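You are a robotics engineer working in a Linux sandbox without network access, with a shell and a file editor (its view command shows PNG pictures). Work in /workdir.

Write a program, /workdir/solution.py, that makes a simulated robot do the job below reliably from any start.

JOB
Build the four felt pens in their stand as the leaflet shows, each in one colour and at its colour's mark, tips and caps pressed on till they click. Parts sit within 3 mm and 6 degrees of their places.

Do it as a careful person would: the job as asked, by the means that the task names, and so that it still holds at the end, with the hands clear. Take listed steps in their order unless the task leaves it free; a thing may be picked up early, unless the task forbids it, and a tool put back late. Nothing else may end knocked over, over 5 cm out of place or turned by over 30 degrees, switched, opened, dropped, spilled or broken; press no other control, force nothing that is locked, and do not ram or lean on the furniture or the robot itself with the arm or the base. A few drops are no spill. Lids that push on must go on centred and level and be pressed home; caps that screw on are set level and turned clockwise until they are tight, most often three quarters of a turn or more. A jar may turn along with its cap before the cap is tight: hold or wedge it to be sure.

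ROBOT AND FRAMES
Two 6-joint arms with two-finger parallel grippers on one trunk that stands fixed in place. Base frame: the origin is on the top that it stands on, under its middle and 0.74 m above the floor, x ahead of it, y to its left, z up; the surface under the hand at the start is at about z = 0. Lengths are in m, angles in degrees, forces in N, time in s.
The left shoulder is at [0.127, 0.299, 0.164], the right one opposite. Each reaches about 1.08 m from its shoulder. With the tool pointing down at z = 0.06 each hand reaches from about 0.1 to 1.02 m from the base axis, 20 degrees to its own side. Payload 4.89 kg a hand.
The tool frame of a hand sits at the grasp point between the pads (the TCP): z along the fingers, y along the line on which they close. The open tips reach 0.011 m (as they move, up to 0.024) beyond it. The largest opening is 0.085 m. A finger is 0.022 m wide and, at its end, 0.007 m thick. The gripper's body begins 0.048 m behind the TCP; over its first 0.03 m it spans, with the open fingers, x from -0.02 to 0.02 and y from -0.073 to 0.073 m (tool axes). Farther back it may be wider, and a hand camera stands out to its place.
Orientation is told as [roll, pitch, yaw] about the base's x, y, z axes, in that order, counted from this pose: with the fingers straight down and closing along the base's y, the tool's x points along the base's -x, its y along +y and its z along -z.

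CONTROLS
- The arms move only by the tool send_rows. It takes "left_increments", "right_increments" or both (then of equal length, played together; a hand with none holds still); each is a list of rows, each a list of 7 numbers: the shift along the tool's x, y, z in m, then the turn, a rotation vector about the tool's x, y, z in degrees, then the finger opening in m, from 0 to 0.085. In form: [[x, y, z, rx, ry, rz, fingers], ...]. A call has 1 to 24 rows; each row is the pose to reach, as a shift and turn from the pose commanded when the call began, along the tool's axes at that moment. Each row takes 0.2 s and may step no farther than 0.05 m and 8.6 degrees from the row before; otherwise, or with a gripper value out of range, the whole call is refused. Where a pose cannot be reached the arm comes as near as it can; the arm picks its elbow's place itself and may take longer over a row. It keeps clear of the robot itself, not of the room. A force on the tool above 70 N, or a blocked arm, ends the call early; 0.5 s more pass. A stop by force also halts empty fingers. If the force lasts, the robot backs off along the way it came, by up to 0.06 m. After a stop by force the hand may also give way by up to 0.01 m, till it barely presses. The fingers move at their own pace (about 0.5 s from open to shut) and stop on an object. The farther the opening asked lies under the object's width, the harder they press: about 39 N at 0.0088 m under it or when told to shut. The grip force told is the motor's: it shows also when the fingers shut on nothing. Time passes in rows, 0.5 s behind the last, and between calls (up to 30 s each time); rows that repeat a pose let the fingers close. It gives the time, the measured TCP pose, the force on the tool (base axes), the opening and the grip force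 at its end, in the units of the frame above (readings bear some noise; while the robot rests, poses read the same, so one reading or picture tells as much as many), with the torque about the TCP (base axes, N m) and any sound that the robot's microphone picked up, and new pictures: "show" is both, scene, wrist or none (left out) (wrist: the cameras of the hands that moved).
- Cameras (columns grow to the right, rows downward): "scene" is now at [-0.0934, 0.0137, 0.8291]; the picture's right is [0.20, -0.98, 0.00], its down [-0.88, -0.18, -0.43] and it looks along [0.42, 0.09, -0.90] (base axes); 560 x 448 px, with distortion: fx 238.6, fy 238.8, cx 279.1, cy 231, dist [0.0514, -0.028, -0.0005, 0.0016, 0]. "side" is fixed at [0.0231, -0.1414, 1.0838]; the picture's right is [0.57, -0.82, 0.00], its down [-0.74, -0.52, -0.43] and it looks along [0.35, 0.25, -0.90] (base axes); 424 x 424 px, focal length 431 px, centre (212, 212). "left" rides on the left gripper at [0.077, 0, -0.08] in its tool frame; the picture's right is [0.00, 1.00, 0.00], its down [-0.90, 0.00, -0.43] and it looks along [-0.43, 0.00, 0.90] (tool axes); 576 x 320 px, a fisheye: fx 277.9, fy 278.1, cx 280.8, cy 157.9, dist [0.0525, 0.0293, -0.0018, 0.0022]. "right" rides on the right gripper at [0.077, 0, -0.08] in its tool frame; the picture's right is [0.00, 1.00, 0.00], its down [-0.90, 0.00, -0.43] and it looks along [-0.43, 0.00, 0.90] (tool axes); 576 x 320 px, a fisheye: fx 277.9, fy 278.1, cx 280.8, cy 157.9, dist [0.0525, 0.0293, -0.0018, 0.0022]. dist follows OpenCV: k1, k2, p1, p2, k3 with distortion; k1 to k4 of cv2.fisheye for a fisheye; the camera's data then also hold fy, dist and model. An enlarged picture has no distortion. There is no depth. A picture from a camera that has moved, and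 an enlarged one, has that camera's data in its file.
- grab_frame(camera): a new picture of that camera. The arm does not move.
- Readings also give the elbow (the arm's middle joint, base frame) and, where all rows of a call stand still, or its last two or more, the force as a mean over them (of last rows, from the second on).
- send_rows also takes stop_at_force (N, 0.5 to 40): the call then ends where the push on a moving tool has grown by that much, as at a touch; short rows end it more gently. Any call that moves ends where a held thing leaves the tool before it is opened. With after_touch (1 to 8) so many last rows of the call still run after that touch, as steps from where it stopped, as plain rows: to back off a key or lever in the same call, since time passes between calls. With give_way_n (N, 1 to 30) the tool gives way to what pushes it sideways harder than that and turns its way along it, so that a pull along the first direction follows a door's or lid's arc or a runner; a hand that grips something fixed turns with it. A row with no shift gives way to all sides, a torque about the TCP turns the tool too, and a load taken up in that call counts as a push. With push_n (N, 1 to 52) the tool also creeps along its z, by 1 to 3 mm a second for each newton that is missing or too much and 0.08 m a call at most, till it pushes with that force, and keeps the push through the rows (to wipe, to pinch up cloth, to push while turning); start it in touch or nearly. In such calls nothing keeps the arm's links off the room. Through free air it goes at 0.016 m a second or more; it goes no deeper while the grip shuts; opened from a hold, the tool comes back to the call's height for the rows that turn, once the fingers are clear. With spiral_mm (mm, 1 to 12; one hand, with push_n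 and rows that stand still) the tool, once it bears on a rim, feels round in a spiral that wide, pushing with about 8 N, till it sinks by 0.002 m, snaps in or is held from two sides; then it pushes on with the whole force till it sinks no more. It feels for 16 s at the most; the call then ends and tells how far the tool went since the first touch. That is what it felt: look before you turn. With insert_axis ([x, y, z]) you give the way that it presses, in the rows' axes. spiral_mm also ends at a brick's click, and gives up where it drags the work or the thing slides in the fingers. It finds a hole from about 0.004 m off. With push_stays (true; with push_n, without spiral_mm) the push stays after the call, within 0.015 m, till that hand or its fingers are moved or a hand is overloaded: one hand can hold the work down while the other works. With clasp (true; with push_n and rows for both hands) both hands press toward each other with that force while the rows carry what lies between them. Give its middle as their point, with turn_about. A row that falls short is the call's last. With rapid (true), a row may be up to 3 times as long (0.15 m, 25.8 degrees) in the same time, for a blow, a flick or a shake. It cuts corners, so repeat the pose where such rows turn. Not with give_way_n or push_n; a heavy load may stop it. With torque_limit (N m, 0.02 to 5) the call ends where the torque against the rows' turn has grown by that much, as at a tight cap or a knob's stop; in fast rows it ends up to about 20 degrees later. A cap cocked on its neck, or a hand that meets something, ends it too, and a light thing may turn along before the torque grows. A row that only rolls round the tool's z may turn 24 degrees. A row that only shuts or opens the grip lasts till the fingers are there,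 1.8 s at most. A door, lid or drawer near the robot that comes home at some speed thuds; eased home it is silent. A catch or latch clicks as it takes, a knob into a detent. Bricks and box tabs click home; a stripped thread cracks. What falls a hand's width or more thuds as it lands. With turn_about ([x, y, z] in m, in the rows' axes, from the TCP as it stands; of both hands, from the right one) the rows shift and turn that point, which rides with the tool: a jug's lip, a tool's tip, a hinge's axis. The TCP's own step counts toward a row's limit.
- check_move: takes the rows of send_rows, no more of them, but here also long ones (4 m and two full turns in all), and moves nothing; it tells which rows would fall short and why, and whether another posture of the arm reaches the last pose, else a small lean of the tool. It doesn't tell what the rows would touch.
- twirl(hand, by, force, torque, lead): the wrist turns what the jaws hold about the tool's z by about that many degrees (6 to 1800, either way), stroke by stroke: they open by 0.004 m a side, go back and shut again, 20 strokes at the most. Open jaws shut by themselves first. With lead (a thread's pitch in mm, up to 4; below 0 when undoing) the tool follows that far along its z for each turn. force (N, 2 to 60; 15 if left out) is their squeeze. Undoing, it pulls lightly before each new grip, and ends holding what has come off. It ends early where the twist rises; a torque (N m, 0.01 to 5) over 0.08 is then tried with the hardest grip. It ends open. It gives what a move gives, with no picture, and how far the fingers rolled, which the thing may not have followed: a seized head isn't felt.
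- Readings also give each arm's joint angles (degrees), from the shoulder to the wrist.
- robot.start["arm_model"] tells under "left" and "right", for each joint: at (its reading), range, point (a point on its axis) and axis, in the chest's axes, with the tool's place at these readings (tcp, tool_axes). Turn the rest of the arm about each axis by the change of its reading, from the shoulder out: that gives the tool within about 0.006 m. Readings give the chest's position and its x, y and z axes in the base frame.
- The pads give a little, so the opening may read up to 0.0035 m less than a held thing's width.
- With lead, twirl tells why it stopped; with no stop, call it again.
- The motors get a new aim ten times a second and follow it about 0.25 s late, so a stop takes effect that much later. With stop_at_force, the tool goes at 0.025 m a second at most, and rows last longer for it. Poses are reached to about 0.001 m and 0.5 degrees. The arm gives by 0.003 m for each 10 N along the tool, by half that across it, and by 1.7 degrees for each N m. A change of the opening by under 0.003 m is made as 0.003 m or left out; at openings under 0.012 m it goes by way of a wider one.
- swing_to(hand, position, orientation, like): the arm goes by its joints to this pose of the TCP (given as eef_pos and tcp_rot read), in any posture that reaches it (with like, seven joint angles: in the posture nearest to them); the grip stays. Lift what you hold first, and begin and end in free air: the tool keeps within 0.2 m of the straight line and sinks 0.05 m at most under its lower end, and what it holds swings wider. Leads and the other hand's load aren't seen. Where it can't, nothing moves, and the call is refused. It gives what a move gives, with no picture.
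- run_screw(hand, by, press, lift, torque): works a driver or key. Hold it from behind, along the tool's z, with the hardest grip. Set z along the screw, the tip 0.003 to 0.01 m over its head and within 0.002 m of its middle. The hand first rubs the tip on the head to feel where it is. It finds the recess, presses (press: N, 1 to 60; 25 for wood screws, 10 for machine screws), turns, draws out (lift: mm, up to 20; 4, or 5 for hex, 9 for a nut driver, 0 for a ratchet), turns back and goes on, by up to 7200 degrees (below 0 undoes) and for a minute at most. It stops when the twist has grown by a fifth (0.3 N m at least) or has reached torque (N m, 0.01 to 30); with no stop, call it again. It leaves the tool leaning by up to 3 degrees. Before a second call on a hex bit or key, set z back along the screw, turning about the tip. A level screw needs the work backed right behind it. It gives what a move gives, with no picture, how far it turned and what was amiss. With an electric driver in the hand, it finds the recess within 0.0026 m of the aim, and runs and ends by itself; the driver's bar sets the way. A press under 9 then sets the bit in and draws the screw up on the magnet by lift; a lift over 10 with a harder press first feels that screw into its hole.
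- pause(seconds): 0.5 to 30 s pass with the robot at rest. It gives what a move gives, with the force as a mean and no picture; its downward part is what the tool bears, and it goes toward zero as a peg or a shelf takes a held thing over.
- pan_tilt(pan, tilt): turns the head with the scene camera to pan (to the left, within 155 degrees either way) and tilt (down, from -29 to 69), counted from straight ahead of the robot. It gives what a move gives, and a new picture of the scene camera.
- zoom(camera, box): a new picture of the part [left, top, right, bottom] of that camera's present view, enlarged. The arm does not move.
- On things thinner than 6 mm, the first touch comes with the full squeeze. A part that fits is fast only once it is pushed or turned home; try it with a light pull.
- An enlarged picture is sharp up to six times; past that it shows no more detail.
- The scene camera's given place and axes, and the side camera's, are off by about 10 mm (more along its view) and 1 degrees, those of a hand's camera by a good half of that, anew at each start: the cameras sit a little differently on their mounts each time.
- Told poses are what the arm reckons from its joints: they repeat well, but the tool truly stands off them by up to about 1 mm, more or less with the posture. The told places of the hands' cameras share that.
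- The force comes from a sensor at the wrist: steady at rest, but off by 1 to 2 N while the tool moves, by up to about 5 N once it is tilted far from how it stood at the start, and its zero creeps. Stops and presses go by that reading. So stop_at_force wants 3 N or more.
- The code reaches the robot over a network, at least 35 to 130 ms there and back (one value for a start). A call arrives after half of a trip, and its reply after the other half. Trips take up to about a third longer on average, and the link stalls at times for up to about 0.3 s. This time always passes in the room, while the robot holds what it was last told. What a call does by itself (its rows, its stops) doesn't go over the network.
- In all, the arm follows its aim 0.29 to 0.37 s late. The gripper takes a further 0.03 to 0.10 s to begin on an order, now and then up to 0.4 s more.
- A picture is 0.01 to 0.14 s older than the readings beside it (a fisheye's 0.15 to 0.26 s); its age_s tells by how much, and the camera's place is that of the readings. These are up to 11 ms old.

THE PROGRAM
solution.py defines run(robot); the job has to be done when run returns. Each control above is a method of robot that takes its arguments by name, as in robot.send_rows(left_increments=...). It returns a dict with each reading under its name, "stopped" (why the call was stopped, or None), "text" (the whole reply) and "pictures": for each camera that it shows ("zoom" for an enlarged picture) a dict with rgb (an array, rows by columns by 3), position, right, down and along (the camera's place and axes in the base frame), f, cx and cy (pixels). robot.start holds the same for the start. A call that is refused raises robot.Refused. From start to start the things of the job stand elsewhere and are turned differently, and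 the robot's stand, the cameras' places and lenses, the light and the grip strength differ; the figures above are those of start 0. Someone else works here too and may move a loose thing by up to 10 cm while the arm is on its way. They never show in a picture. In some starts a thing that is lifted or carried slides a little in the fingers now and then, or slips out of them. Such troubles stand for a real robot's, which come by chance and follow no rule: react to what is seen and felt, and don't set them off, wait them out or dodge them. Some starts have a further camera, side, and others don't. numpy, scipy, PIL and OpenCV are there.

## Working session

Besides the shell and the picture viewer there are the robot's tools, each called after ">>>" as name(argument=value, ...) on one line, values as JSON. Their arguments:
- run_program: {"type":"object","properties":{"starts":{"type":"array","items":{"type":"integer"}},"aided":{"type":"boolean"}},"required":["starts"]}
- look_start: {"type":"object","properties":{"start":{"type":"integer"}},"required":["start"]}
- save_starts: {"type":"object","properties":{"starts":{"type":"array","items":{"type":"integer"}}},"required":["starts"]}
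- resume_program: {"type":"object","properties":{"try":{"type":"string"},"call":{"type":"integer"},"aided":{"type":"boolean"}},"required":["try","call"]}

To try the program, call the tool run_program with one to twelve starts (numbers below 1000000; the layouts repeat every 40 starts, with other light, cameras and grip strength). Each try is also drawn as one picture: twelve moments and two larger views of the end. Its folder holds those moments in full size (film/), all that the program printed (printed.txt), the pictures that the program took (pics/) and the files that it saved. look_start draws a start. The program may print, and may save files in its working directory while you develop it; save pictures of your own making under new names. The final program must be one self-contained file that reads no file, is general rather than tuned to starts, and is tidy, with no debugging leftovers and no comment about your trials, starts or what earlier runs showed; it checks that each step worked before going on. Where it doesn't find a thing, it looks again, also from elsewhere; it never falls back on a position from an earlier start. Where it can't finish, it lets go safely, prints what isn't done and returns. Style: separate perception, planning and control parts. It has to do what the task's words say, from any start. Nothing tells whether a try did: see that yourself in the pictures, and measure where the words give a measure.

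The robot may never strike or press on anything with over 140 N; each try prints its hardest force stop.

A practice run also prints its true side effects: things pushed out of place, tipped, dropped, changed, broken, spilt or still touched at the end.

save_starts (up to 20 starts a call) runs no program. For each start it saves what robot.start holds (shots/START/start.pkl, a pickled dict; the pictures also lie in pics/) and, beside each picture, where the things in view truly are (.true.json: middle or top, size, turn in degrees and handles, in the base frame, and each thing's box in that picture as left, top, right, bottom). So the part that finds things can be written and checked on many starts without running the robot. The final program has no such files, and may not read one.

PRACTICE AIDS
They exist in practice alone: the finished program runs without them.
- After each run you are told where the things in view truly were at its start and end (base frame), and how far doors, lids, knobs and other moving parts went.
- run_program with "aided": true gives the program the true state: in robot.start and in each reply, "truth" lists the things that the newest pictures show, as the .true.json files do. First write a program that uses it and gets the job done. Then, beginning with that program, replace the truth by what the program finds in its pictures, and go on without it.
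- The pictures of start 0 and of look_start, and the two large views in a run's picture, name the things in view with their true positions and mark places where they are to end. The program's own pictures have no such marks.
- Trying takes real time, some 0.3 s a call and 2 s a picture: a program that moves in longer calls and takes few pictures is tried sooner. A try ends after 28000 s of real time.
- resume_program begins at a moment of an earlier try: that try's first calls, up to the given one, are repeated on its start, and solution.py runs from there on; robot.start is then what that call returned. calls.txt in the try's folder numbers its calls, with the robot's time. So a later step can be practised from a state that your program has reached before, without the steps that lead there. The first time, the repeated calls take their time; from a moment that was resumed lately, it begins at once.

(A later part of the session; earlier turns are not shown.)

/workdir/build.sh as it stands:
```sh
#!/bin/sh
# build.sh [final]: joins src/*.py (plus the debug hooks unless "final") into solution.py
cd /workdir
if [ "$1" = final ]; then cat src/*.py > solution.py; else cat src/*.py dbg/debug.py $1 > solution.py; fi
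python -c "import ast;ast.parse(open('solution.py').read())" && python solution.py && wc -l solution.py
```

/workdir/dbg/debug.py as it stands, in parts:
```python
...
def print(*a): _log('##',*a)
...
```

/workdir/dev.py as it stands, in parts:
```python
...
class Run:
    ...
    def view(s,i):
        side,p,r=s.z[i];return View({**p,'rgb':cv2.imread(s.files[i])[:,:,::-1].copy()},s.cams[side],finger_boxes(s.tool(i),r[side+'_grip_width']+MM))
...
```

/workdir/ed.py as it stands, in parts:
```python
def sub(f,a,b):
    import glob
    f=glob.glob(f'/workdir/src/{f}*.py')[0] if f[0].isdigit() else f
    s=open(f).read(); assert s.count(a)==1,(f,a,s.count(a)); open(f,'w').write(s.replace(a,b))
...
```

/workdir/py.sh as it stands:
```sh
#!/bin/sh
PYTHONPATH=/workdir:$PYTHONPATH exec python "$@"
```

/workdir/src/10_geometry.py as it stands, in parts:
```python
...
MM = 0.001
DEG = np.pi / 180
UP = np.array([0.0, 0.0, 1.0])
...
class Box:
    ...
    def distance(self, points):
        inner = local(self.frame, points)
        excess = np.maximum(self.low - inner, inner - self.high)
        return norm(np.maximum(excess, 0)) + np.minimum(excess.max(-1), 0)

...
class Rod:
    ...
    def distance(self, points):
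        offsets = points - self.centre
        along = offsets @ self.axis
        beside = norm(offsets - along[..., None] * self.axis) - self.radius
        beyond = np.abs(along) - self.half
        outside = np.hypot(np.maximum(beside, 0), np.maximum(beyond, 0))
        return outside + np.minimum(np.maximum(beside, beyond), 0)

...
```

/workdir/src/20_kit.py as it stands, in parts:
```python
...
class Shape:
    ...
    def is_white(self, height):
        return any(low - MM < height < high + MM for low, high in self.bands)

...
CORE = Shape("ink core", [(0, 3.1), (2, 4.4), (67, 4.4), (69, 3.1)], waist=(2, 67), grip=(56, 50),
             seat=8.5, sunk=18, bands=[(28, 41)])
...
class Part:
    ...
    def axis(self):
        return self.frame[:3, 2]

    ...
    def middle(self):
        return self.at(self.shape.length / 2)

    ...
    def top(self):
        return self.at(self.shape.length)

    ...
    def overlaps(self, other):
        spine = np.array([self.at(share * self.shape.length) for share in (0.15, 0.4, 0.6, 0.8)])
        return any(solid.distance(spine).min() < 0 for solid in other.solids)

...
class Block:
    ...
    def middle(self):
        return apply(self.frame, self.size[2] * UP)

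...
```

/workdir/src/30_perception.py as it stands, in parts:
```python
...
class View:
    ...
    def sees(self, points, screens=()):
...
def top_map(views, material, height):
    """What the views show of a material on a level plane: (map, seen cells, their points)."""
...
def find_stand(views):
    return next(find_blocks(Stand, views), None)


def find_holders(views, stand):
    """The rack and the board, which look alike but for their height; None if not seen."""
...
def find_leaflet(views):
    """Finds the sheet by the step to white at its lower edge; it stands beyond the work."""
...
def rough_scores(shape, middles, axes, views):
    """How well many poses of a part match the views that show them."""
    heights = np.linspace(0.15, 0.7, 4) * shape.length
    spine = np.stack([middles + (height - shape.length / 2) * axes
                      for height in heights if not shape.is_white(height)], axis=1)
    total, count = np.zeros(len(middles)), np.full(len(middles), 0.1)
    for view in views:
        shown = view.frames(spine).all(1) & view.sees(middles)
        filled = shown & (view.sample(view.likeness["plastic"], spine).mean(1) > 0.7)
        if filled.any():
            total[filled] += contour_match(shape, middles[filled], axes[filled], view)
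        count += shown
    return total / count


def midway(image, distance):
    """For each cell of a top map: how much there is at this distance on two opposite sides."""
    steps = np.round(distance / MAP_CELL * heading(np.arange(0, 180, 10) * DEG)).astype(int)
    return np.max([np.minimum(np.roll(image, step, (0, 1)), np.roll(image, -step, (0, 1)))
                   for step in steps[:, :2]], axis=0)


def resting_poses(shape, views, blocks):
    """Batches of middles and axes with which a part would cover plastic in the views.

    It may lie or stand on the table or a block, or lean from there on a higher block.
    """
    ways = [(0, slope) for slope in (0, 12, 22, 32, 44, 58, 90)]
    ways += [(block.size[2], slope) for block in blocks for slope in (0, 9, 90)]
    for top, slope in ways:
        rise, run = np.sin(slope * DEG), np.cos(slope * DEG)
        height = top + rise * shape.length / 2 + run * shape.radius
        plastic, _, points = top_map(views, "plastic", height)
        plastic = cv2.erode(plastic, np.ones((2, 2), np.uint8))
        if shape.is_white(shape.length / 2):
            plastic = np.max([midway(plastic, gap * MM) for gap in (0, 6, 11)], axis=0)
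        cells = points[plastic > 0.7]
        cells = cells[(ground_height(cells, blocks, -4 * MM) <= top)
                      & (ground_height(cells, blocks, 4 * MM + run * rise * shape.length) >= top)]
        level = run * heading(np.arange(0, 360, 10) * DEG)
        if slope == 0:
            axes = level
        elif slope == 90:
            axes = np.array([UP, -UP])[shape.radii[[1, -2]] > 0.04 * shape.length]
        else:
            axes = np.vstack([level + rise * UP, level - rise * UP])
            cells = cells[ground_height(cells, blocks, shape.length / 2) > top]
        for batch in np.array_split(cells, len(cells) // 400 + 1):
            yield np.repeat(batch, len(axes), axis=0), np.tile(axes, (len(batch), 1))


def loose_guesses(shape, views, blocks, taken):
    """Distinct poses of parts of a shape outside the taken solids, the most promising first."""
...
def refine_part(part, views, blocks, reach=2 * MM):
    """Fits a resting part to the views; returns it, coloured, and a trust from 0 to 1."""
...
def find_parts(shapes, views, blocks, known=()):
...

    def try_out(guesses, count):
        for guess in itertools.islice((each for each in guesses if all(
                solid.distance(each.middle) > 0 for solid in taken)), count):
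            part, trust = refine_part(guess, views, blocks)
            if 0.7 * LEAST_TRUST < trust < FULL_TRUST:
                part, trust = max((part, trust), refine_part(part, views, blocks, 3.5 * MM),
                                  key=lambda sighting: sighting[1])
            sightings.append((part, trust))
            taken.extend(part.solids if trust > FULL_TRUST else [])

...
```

```bash
cd /workdir && sed -n 300,325p src/30_perception.py && cat src/20_kit.py
```

```text
def read_marks(stand, views):
    """The number of the hole at each colour's mark."""
    spots = stand.marks[:, None] + np.linspace(-10, 10, 5)[:, None] * MM * stand.frame[:3, 0]
    seen = sum((view.sample(view.rgb, spots) * view.frames(spots)[..., None]).sum(1)
               for view in views)
    tints = np.c_[seen / seen.sum(1, keepdims=True), np.zeros(4)]
    return dict(zip(COLOURS, linear_sum_assignment(tints.T, maximize=True)[1]))


def face_board(board, views, parts):
    """Turns the board end for end if what seemed to be its holes are its pegs."""
    def evidence(option):
        brightness = [view.sample(view.likeness["paper"], option.holes[None])[0][
            view.frames(option.holes)] for view in views]
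        standing = sum(norm(spots - part.at(0)).min() < 12 * MM for part in parts
                       for shape, spots in ((CAP, option.pegs), (TIP, option.holes))
                       if part.shape is shape and part.upright)
        return standing - np.mean(np.concatenate([[0.5], *brightness]))

    return max(board, Board(turned(board.frame, turn(np.pi * UP), board.middle)), key=evidence)


def calibrate(camera, views):
    """Finds how a camera sits on its hand from views of the stand taken from several sides.
# ======================================================================================
# Model of the kit
# ======================================================================================

COLOURS = ("red", "green", "blue", "black")
OUTLINE_STEP = 1.2 * MM


class Shape:
    """A round part, measured in mm from its foot, the end that points down in the pen.

    profile: (height, radius) of its corners; waist: the stretch that fingers can hold;
    grip: where the pads should begin, and may begin at the lowest, when it is fitted;
    seat: its foot's height in the pen; sunk: how deep it stands in its holder; bands: white
    stretches; mouth: (height, radius) of its bore; clip: how far its clip stands out, and
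    between which heights.
    """

    def __init__(self, name, profile, waist, grip, seat, sunk=0, bands=(), mouth=(0, 0),
                 clip=(0, 0, 0)):
        self.name = name
        self.heights, self.radii = np.array([(0, 0), *profile, (profile[-1][0], 0)]).T * MM
        self.length, self.radius = self.heights[-1], self.radii.max()
        self.waist, self.grip = np.array(waist) * MM, np.array(grip) * MM
        self.seat, self.sunk = seat * MM, sunk * MM
        self.clip, *self.clip_span = np.array(clip) * MM
        self.bands = np.reshape(bands, (-1, 2)) * MM
        self.mouth = np.array(mouth) * MM

    def radius_at(self, heights):
        return np.interp(heights, self.heights[1:-1], self.radii[1:-1], left=0, right=0)

    def is_white(self, height):
        return any(low - MM < height < high + MM for low, high in self.bands)

    @cached_property
    def surface(self):
        """Points and normals spread over the coloured surface."""
        around = heading(np.linspace(0, 2 * np.pi, 16, endpoint=False))
        points, normals = [], []
        for k, (rise, swell) in enumerate(zip(np.diff(self.heights), np.diff(self.radii))):
            count = int(np.hypot(rise, swell) / (2.5 * MM)) + 1
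            for share in (np.arange(count) + 0.5) / count:
                height, radius = self.heights[k] + share * rise, self.radii[k] + share * swell
                bore = height == self.mouth[0] and radius < 1.05 * self.mouth[1]
                if not (bore or self.is_white(height)):
                    points.append(radius * around + height * UP)
                    normals.append(unit(rise * around - swell * UP))
        return np.vstack(points), np.vstack(normals)

    def outline(self, eye):
        """Points and tangents of the edges seen from an eye, all in the part's own frame.

        The flanks along a clip are left out, as it may stand out on either side.
        """
        far, toward = np.hypot(eye[0], eye[1]) + 1e-9, bearing(eye)
        rises, swells = np.diff(self.heights), np.diff(self.radii)
        points, tangents = [], []

        def faces(k, angles):
            return (rises[k] * (far * np.cos(angles) - self.radii[k])
                    > swells[k] * (eye[2] - self.heights[k]))

        def add_ring(height, radius, seen):
            angles = np.linspace(-np.pi, np.pi, int(6.3 * radius / OUTLINE_STEP) + 6, False)
            angles = angles[seen(angles)] + toward
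            points.append(radius * heading(angles) + height * UP)
            tangents.append(heading(angles + np.pi / 2))

        for k, (rise, swell) in enumerate(zip(rises, swells)):
            height, radius = self.heights[k], self.radii[k]
            if k > 0:
                add_ring(height, radius, lambda a: faces(k - 1, a) != faces(k, a))
            cosine = (radius + swell * (eye[2] - height) / max(rise, 1e-9)) / far
            if abs(cosine) < 1:
                count = int(np.hypot(rise, swell) / OUTLINE_STEP) + 1
                shares = (np.arange(count) + 0.5) / count
                shares = shares[np.searchsorted(self.clip_span, height + shares * rise) != 1]
                for out in heading(toward + np.arccos(cosine) * np.array([-1, 1])):
                    flank = swell * out + rise * UP
                    points.append(radius * out + height * UP + shares[:, None] * flank)
                    tangents.append(np.tile(unit(flank), (len(shares), 1)))
        for height in self.bands.ravel():
            radius = self.radius_at(height)
            add_ring(height, radius, lambda a: far * np.cos(a) - radius > 0.2 * norm(eye))
        if self.mouth[1] and (eye[2] > self.mouth[0]) == (self.mouth[0] > 0):
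            if abs(eye[2] - self.mouth[0]) > 0.25 * far:
                add_ring(*self.mouth, np.isfinite)
        points, tangents = np.vstack(points), np.vstack(tangents)
        probes = points + np.geomspace(0.5, 80, 14)[:, None, None] * MM * unit(eye - points)
        covered = (norm(probes[..., :2]) < self.radius_at(probes[..., 2]) - 0.05 * MM).any(0)
        return points[~covered], tangents[~covered]


BARREL_BODY = [(0, 6.7), (2, 8.5), (76, 8.5), (76, 7), (87, 7), (88, 6.2)]
TIP_HEAD = [(9, 6.7), (22, 6.7), (31, 2.6), (33.5, 2.4), (33.5, 1.6), (36, 1.5), (39, 0.5)]

BARREL = Shape("barrel", BARREL_BODY, waist=(2, 76), grip=(58, 46), seat=0, sunk=18,
               bands=[(65.5, 68.5)], mouth=(88, 5))
CORE = Shape("ink core", [(0, 3.1), (2, 4.4), (67, 4.4), (69, 3.1)], waist=(2, 67), grip=(56, 50),
             seat=8.5, sunk=18, bands=[(28, 41)])
TIP = Shape("tip", [(0, 2.8), (1.7, 4.25), (9, 4.25)] + TIP_HEAD, waist=(9, 22), grip=(12, 11),
            seat=79, sunk=9, bands=[(31, 33.5)])
CAP = Shape("cap", [(0, 9.4), (46, 9.4), (49, 8.4), (50, 6.4)], waist=(0, 46), grip=(26, 11),
            seat=76, mouth=(0, 7.4), clip=(2.6, 11, 45))
TIPPED = Shape("barrel with tip", BARREL_BODY + [(79 + h, r) for h, r in TIP_HEAD], waist=(2, 76),
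               grip=(58, 46), seat=0, bands=[(65.5, 68.5), (110, 112.5)])
STEPS = (BARREL, CORE, TIP, CAP)


@dataclass(frozen=True, eq=False)
class Part:
    """A round part; its frame has the origin at the foot and z along the axis."""

    shape: Shape
    colour: str
    frame: np.ndarray

    def __str__(self):
        return f"{self.colour} {self.shape.name}"

    @property
    def key(self):
        return self.shape, self.colour

    @property
    def axis(self):
        return self.frame[:3, 2]

    @property
    def middle(self):
        return self.at(self.shape.length / 2)

    @property
    def top(self):
        return self.at(self.shape.length)

    @property
    def upright(self):
        return abs(self.axis[2]) > 0.95

    @property
    def alike(self):
        """The ways round in which it can be taken; both ends of an ink core are the same."""
        reverse = replace(self, frame=pose(self.frame[:3, :3] * [1, -1, -1], self.top))
        return [self, reverse] if self.shape is CORE else [self]

    def overlaps(self, other):
        spine = np.array([self.at(share * self.shape.length) for share in (0.15, 0.4, 0.6, 0.8)])
        return any(solid.distance(spine).min() < 0 for solid in other.solids)

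    def is_under(self, point):
        return norm((point - self.middle)[:2]) < 0.01

    def at(self, height):
        return self.frame[:3, 3] + height * self.axis

    def outline(self, eye):
        return self.shape.outline(eye)

    @cached_property
    def solids(self):
        """The part as a few cylinders."""
        shape = self.shape
        cuts = [0, shape.length]
        if shape is TIP:
            cuts = [0, *shape.waist, shape.waist[1] + 5 * MM, shape.bands[0, 0], shape.length]
        return [Rod(self.at(a), self.at(b), shape.radius_at(a + 0.2 * (b - a)) + shape.clip / 2)
                for a, b in zip(cuts, cuts[1:])]


@dataclass(frozen=True, eq=False)
class Block:
    """A wooden block; its frame has the origin under its middle and x along its length."""

    frame: np.ndarray
    size = np.zeros(3)
    holds = ()

    @property
    def middle(self):
        return apply(self.frame, self.size[2] * UP)

    @cached_property
    def solids(self):
        return [Box(self.frame, self.size * [-0.5, -0.5, 0], self.size * [0.5, 0.5, 1])]

    @property
    def rim(self):
        return apply(self.frame, self.outline(UP)[0])

    @property
    def slots(self):
        """Each kind of part that it holds, standing in each of its places."""
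        spots = apply(self.frame, np.vstack([self.row(56 * MM, y * MM) for y in (-32, 32)]))
        return [Part(shape, "", pose(np.eye(3), spot - shape.sunk * UP))
                for shape in self.holds for spot in spots]

    @classmethod
    def row(cls, pitch, y):
        """Four evenly spaced spots on the top, in the block's own frame."""
        return np.array([[(k - 1.5) * pitch, y, cls.size[2]] for k in range(4)])

    @staticmethod
    def rectangle(middle, size, counts, share):
        """Points and tangents on this share of each side of a rectangle."""
        points, tangents = [], []
        for along, sign in itertools.product((0, 1), (-1, 1)):
            offsets = np.zeros((counts[along], 3))
            offsets[:, along] = np.linspace(-share, share, counts[along]) * size[along] / 2
            offsets[:, 1 - along] = sign * size[1 - along] / 2
            points.append(middle + offsets)
            tangents.append(np.tile(np.eye(3)[along], (counts[along], 1)))
        return np.vstack(points), np.vstack(tangents)

    def outline(self, eye):
        return self.rectangle(self.size[2] * UP, self.size, (40, 24), 0.95)

    @classmethod
    def pattern(cls, x, y):
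        """Seen from above: 1 where there is bare wood, -1 where there must be none."""
        outside = np.maximum(np.abs(x) - cls.size[0] / 2, np.abs(y) - cls.size[1] / 2)
        return np.where(outside < 0, 1.0, -1.0 * (outside < 12 * MM))


class Rack(Block):
    """Holds the barrels and ink cores."""

    size = np.array([230, 130, 22]) * MM
    holds = (BARREL, CORE)


class Board(Block):
    """Has a row of holes for the tips and a row of pegs for the caps."""

    size = np.array([230, 130, 16]) * MM
    holds = (TIP, CAP)

    @property
    def holes(self):
        return apply(self.frame, self.row(56 * MM, -32 * MM))

    @property
    def pegs(self):
        return apply(self.frame, self.row(56 * MM, 32 * MM))

    @cached_property
    def solids(self):
        slab = Box(self.frame, self.size * [-0.5, -0.5, 0], self.size * [0.5, 0.5, 1])
        return [slab] + [Rod(peg, peg + 10.5 * MM * UP, 6.6 * MM) for peg in self.pegs]


class Stand(Block):
    """Has a row of holes, each with a coloured mark on its -y side."""

    size = np.array([212, 76, 30]) * MM
    pitch, hole_y, hole_radius, hole_depth = 52 * MM, 8 * MM, 9 * MM, 26 * MM
    mark_y, mark_size = -24 * MM, np.array([34, 14.2]) * MM

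    @property
    def holes(self):
        return apply(self.frame, self.row(self.pitch, self.hole_y))

    @property
    def marks(self):
        return apply(self.frame, self.row(self.pitch, self.mark_y))

    @property
    def slots(self):
        return [self.seated(BARREL, "", hole) for hole in range(4)]

    @property
    def prints(self):
        """The space in which its coloured marks could be mistaken for parts."""
        half = np.array([self.size[0] / 2, 8 * MM, 12 * MM])
        middles = np.array([[0, self.mark_y, self.size[2]], [0, -self.size[1] / 2 + 4 * MM, 0.015]])
        return [Box(self.frame, middle - half, middle + half) for middle in middles]

    def seated(self, shape, colour, hole):
        """A part as it sits in the finished pen in a hole."""
        foot = self.holes[hole] + (shape.seat - self.hole_depth) * UP
        return Part(shape, colour, pose(np.eye(3), foot))

    def outline(self, eye):
        angles = np.linspace(0, 2 * np.pi, 20, endpoint=False)
        edges = [(hole + self.hole_radius * heading(angles), heading(angles + np.pi / 2))
                 for hole in self.row(self.pitch, self.hole_y)]
        edges += [self.rectangle(mark, self.mark_size, (10, 6), 0.55)
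                  for mark in self.row(self.pitch, self.mark_y)]
        edges.append(self.rectangle(self.size[2] * UP, self.size, (24, 10), 0.95))
        return tuple(np.vstack(half) for half in zip(*edges))

    @classmethod
    def pattern(cls, x, y):
        beside = np.abs(np.abs(np.abs(x) - cls.pitch) - cls.pitch / 2)
        mark = (beside < cls.mark_size[0] / 2) & (np.abs(y - cls.mark_y) < cls.mark_size[1] / 2)
        hole = np.hypot(beside, y - cls.hole_y) < cls.hole_radius
        return np.where(mark | hole, -3.0, super().pattern(x, y))


def ground_height(points, blocks, margin=0.0):
    """The height of the table or block under each point; blocks count as wider by `margin`."""
    flat = np.reshape(points, (-1, 3))
    height = np.zeros(len(flat))
    for block in blocks:
        x, y = np.abs(block.frame[:3, :2].T @ flat.T + inverse(block.frame)[:2, 3:]) - margin
        over = (x < block.size[0] / 2) & (y < block.size[1] / 2)
        height = np.maximum(height, over * block.size[2])
    return height.reshape(np.shape(points)[:-1])


@dataclass(frozen=True, eq=False)
class Leaflet:
    """The propped-up sheet; its frame has the origin mid its lower edge and x to its back."""

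    frame: np.ndarray
    width, slant, lean = 0.42, 0.33, 36 * DEG

    @cached_property
    def solids(self):
        sheet = self.frame @ pose(turn([0, self.lean, 0]), np.zeros(3))
        return [Box(sheet, [-0.005, -self.width / 2 - 0.02, 0],
                    [0.2, self.width / 2 + 0.02, self.slant])]

    @classmethod
    def pattern(cls, x, y):
        """Seen from above: 1 along its lower edge, -1 on the table before and beside that."""
        outside = np.maximum(-x - 5 * MM, np.abs(y) - cls.width / 2)
        table = (outside < 20 * MM) * (1 + 8 * (x > -5 * MM))
        return np.where(outside < 0, 1.0, -table) * (x < 0)
```

```bash
cd /workdir && time ./py.sh exp/hard.py v 4 5 6
```

```text
4 15s [('black tip', array([  5. , -11.3, -11.5]), 52, 0.6)] weak: [('black tip', 0.6), ('black cap', 0.58), ('black tip', 0.52), ('blue tip', 0.49)]
    33 [0.6 0.3 0.7] 9 [77.3] 0.8 [ 0.6  0.1 -0.5]
    35 [0.6 0.3 0.7] -9 [76.6] 0.8 [ 0.6  0.1 -0.5]
    67 [  6.6 -15.7   3.5] 90 [64.3] 0.15 [  6.8 -15.4   3.6]
    82 [ 8.6 -7.7  3.5] -90 [62.5] 0.12 [ 8.  -7.1  3.6]
    87 [ 8.6 -1.7 -3.9] -44 [61.] 0.17 [ 7.9 -1.  -3.7]
    96 [ -1.4 -15.7   3.5] -90 [60.] 0.14 [ -1.3 -15.    3.6]
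    112 [ 0.6 -1.7 -9. ] 32 [56.8] 0.37 [ 0.  -0.4 -7.2]
    113 [ 8.6 -1.7 -3.9] 44 [56.6] 0.17 [ 7.9 -1.  -3.8]
    116 [ 0.6 -1.7 -9. ] -32 [55.8] 0.36 [ 0.  -0.4 -7.2]
    118 [10.6 -7.7  3.5] 90 [54.7] 0.16 [ 9.9 -7.7  3.4]
    121 [ -3.4 -15.7   3.5] 90 [54.1] 0.14 [ -3.2 -15.5   3.2]
    128 [ 6.6 10.3 -4.6] 0 [52.6] 0.13 [ 7.7  9.7 -4.5]
    131 [ 8.6 10.3 -4.6] 0 [51.8] 0.13 [ 8.4  9.4 -4.2]
    158 [ 8.6 -1.7 19.5] 90 [46.5] 0.16 [ 9.9 -3.3 19.6]
    163 [  2.6 -19.7  -3.9] 44 [46.] 0.09 [  3.4 -19.2  -3.6]
    166 [ 12.6 -11.7 -14. ] 22 [45.8] 0.26 [ 13.1 -13.1 -14.6]
    169 [ -5.4 -23.7  -3.9] 44 [45.5] 0.17 [ -5.3 -23.7  -3.9]
    194 [14.6 -9.7 -5.3] 9 [41.8] 0.09 [ 13.8 -10.8  -5.5]
    213 [  8.6 -17.7   3.5] -90 [40.6] 0.08 [  8.2 -18.    3.4]
5 19s [] weak: [('black cap', 0.56)]
    17 [ 3.8 -0.   0. ] -90 [41.3] 0.3 [ 2.7  0.9 -0.4]
6 13s [] weak: [('red tip', 0.57)]
real	1m15.472s
user	1m17.852s
sys	0m2.048s
```

```bash
cd /workdir && cat exp/crop.py && ./py.sh exp/crop.py 026_start49:369:373:271,252,31 026_start49:24:28:346,318,66 026_start46:34:38:350,250,44
```

```text
"crop.py RUN:Z0:Z1:x,y,z ... two best crops each"
from dev import *
ims=[]
for a in sys.argv[1:]:
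    run,z0,z1,p=a.split(':');R=Run(run);p=np.array([p.split(',')],float)*MM;o=[]
    for z in range(int(z0),int(z1)):
        v=R.view(z)
        if v.frames(p,30)[0] and v.sees(p)[0]:
            h=int(.06/v.pixel_size(p[0]));im=cv2.resize(cv2.getRectSubPix(draw(v,[]),(2*h,2*h),tuple(map(float,v.project(p)[0]))),(260,260),interpolation=cv2.INTER_CUBIC)
            cv2.putText(im,f'{run[-2:]} z{z}',(3,16),0,.5,(255,0,255),1);o.append((norm((v.eye-p[0])[:2]),im))
    ims+=[i for _,i in sorted(o,key=lambda e:e[0])[:2]]
sheet(ims,cols=4,w=260)
```

View /workdir/pics/m.png

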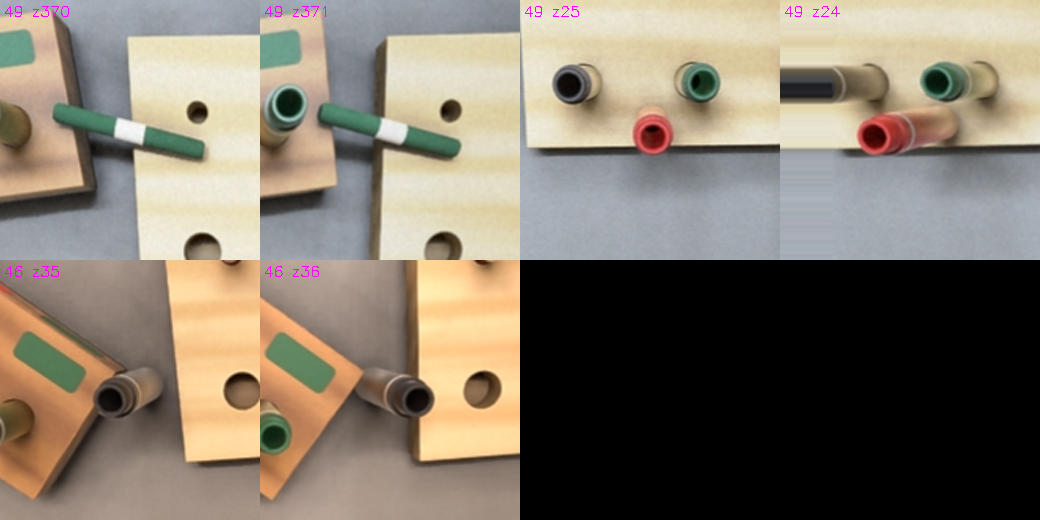

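```bash
cd /workdir && cat ed.py && cat > /tmp/e1.py <<'EOF'
from ed import *
sub('30_perception.py', '''    """How well many poses of a part match the views that show them."""
    heights = np.linspace(0.15, 0.7, 4) * shape.length
    spine = np.stack([middles + (height - shape.length / 2) * axes
                      for height in heights if not shape.is_white(height)], axis=1)
''', '''    """How well many poses of a part match the views; one that stands shows its colour on top."""
    heights = np.linspace(0.15, 0.7, 4) * shape.length
    spine = np.stack([middles + (height - shape.length / 2) * axes
                      for height in heights if not shape.is_white(height)], axis=1)
    standing = np.abs(axes[:, 2]) > 0.95
    spine[standing] = middles[standing, None] + (shape.length / 2 - shape.radius) * UP
''')
sub('30_perception.py', '''        plastic, _, points = top_map(views, "plastic", height)
        plastic = cv2.erode(plastic, np.ones((2, 2), np.uint8))
        if shape.is_white(shape.length / 2):
            plastic = np.max([midway(plastic, gap * MM) for gap in (0, 6, 11)], axis=0)
        cells = points[plastic > 0.7]
''', '''        above = shape.length / 2 - shape.radius if slope == 90 else 0
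        plastic, _, points = top_map(views, "plastic", height + above)
        plastic = cv2.erode(plastic, np.ones((2, 2), np.uint8))
        if shape.is_white(shape.length / 2 + above):
            plastic = np.max([midway(plastic, gap * MM) for gap in (0, 6, 11)], axis=0)
        cells = points[plastic > 0.7] - above * UP
''')
EOF
./py.sh /tmp/e1.py; ./build.sh; cat > exp/h2.py <<'EOF'
from dev import *
run,z0=('026_start49',369);R=Run(run);V=[R.view(z) for z in range(z0,z0+8)];stand=find_stand(V);B=[stand,*find_holders(V,stand)];lf=find_leaflet(V)
W=V[:4];known=stand.prints+lf.solids+[s for q in stand.slots for s in q.solids]
print([b.middle*1e3 for b in B], stand.holes*1e3)
for n,g in enumerate(itertools.islice(loose_guesses(CORE,W,B,known),36)):
    print(n,g.middle*1e3,round(np.arcsin(g.axis[2])/DEG),rough_scores(CORE,g.middle[None],g.axis[None],W)*100,[int(v.sees(g.middle[None])[0]) for v in W],round(refine_part(g,W,B)[1],2))
EOF
./py.sh exp/h2.py; ./py.sh exp/hard.py v 5 6
```

```text
def sub(f,a,b):
    import glob
    f=glob.glob(f'/workdir/src/{f}*.py')[0] if f[0].isdigit() else f
    s=open(f).read(); assert s.count(a)==1,(f,a,s.count(a)); open(f,'w').write(s.replace(a,b))
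def block(f,start,end,new):
    "replaces from the text `start` up to (not including) the text `end`"
    import glob
    f=glob.glob(f'/workdir/src/{f}*.py')[0] if f[0].isdigit() else f
    s=open(f).read(); assert s.count(start)==1,(f,start,s.count(start)); i=s.index(start); j=s.index(end,i+1) if end else len(s)
    open(f,'w').write(s[:i]+new+s[j:])
2466 solution.py
[array([272.5, 119.1,  30.2]), array([291.8, 367.1,  21.9]), array([ 315.4, -154.7,   15.7])] [[269.7 197.4  30.2]
 [276.8 145.9  30.2]
 [284.   94.4  30.1]
 [291.1  42.9  30.1]]
0 [323.6  58.3   4.4] 0 [83.5] [0, 0, 1, 1] 0.35
1 [323.6  56.3  17. ] 22 [83.5] [0, 0, 1, 1] 0.23
2 [305.6 192.3   4.4] 0 [83.1] [0, 1, 1, 1] 0.36
3 [323.6  58.3   4.4] 0 [82.8] [0, 0, 1, 1] 0.39
4 [323.6  56.3  17. ] -22 [82.6] [0, 0, 1, 1] 0.23
5 [321.6  72.3  17. ] 22 [82.4] [0, 0, 1, 1] 0.23
6 [305.6 192.3   4.4] 0 [82.3] [0, 1, 1, 1] 0.38
7 [313.6 132.3   4.4] 0 [82.1] [0, 1, 1, 1] 0.33
8 [313.6 132.3   4.4] 0 [82.1] [0, 1, 1, 1] 0.33
9 [311.6 146.3   4.4] 0 [81.6] [0, 1, 1, 1] 0.26
10 [321.6  72.3  17. ] -22 [81.4] [0, 0, 1, 1] 0.22
11 [311.6 146.3   4.4] 0 [81.3] [0, 1, 1, 1] 0.26
12 [321.6  74.3   4.4] 0 [81.1] [0, 0, 1, 1] 0.3
13 [307.6 176.3   4.4] 0 [80.9] [0, 1, 1, 1] 0.31
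14 [309.6 162.3   4.4] 0 [80.8] [0, 1, 1, 1] 0.26
15 [309.6 160.3   4.4] 0 [80.8] [0, 1, 1, 1] 0.26
16 [321.6  74.3   4.4] 0 [80.7] [0, 0, 1, 1] 0.32
17 [319.6  86.3  17. ] 22 [80.7] [0, 0, 1, 1] 0.27
18 [317.6 104.3   4.4] 0 [80.7] [0, 1, 1, 1] 0.26
19 [307.6 174.3   4.4] 0 [80.6] [0, 1, 1, 1] 0.31
20 [317.6 100.3  17. ] 22 [80.4] [0, 0, 1, 1] 0.19
21 [317.6 104.3   4.4] 0 [80.2] [0, 1, 1, 1] 0.26
22 [315.6 118.3   4.4] 0 [80.1] [0, 1, 1, 1] 0.26
23 [319.6  88.3   4.4] 0 [80.] [0, 0, 1, 1] 0.34
24 [319.6  86.3  17. ] -22 [79.9] [0, 0, 1, 1] 0.27
25 [317.6 100.3  17. ] -22 [79.8] [0, 0, 1, 1] 0.19
26 [319.6  88.3   4.4] 0 [79.7] [0, 0, 1, 1] 0.37
27 [315.6 114.3  17. ] 22 [79.7] [0, 1, 1, 1] 0.18
28 [315.6 116.3   4.4] 0 [79.4] [0, 1, 1, 1] 0.33
29 [315.6 114.3  17. ] -22 [78.9] [0, 1, 1, 1] 0.17
30 [305.6 186.3  11.5] 12 [78.6] [0, 1, 1, 1] 0.23
31 [311.6 144.3  17. ] 22 [77.4] [0, 1, 1, 1] 0.22
32 [305.6 186.3  11.5] -12 [77.3] [0, 1, 1, 1] 0.24
33 [271.6 252.3  31.7] 9 [77.3] [0, 1, 1, 0] 0.8
34 [303.6 200.3  11.5] 12 [76.7] [0, 1, 1, 1] 0.17
35 [271.6 252.3  31.7] -9 [76.6] [0, 1, 1, 0] 0.8
5 19s [] weak: [('black cap', 0.56)]
    17 [ 3.8 -0.   0. ] -90 [41.3] 0.3 [ 2.7  0.9 -0.4]
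6 14s [] weak: [('red tip', 0.57)]Traceback (most recent call last):
  File "/tmp/e1.py", line 2, in <module>
    sub('30_perception.py', '''    """How well many poses of a part match the views that show them."""
    ~~~^^^^^^^^^^^^^^^^^^^^^^^^^^^^^^^^^^^^^^^^^^^^^^^^^^^^^^^^^^^^^^^^^^^^^^^^^^^^^^^^^^^^^^^^^^^^^^^
        heights = np.linspace(0.15, 0.7, 4) * shape.length
        ^^^^^^^^^^^^^^^^^^^^^^^^^^^^^^^^^^^^^^^^^^^^^^^^^^
    ...<7 lines>...
        spine[standing] = middles[standing, None] + (shape.length / 2 - shape.radius) * UP
        ^^^^^^^^^^^^^^^^^^^^^^^^^^^^^^^^^^^^^^^^^^^^^^^^^^^^^^^^^^^^^^^^^^^^^^^^^^^^^^^^^^
    ''')
    ^^^^
  File "/workdir/ed.py", line 3, in sub
    f=glob.glob(f'/workdir/src/{f}*.py')[0] if f[0].isdigit() else f
      ~~~~~~~~~~~~~~~~~~~~~~~~~~~~~~~~~~^^^
IndexError: list index out of range
```

```bash
cd /workdir && sed -i "s/'30_perception.py'/'30'/" /tmp/e1.py && cat >> /tmp/e1.py <<'EOF'
sub('30', '''    def try_out(guesses, count):
        for guess in itertools.islice((each for each in guesses if all(
                solid.distance(each.middle) > 0 for solid in taken)), count):
''', '''    def is_fresh(guess):
        tries = sum(part.shape is guess.shape and guess.overlaps(part) for part, _ in sightings)
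        return tries < 4 and all(solid.distance(guess.middle) > 0 for solid in taken)

    def try_out(guesses, count):
        for guess in itertools.islice(filter(is_fresh, guesses), count):
''')
EOF
./py.sh /tmp/e1.py; ./build.sh; (./py.sh exp/hard.py 0 1 2 3 4 7 > /tmp/a.txt &  ./py.sh exp/hard.py v 5 6; wait; cat /tmp/a.txt)
```

```text
2472 solution.py
5 18s [('red barrel', array([-0.7,  1.2, -0.2]), 90, 0.61)] weak: [('black cap', 0.56)]
    0 [-0.2  2.   0. ] 90 [55.] 0.61 [-0.7  1.2 -0.1]
    5 [-0.2 -0.   0. ] -90 [49.9] 0.48 [-0.7  1.1 -1. ]
6 11s [('black barrel', array([0.4, 0.6, 0. ]), 90, 0.68)] weak: [('red tip', 0.57)]
    4 [ 0.6  0.7 -0. ] 90 [55.3] 0.68 [0.4 0.6 0. ]
0 4s [('black cap', array([-0.2, -0.1, -0.9]), -23, 0.77)] weak: []
1 1s [('black cap', array([-0.1, -0.3, -0.6]), -23, 0.82)] weak: []
2 9s [('green ink core', array([-0.2, -0.5, -0.4]), -89, 0.71)] weak: [('green cap', 0.5)]
3 8s [('blue ink core', array([ 1. , -0.4, -0.8]), -89, 0.72)] weak: []
4 11s [('green ink core', array([ 0.6,  0.1, -0.5]), 7, 0.8), ('black tip', array([  5. , -11.3, -11.5]), 52, 0.6)] weak: [('black tip', 0.6), ('black cap', 0.58), ('black tip', 0.52), ('blue tip', 0.49)]
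7 27s [('black ink core', array([-0. , -0.9,  0.7]), 0, 0.66)] weak: [('blue tip', 0.49)]
```

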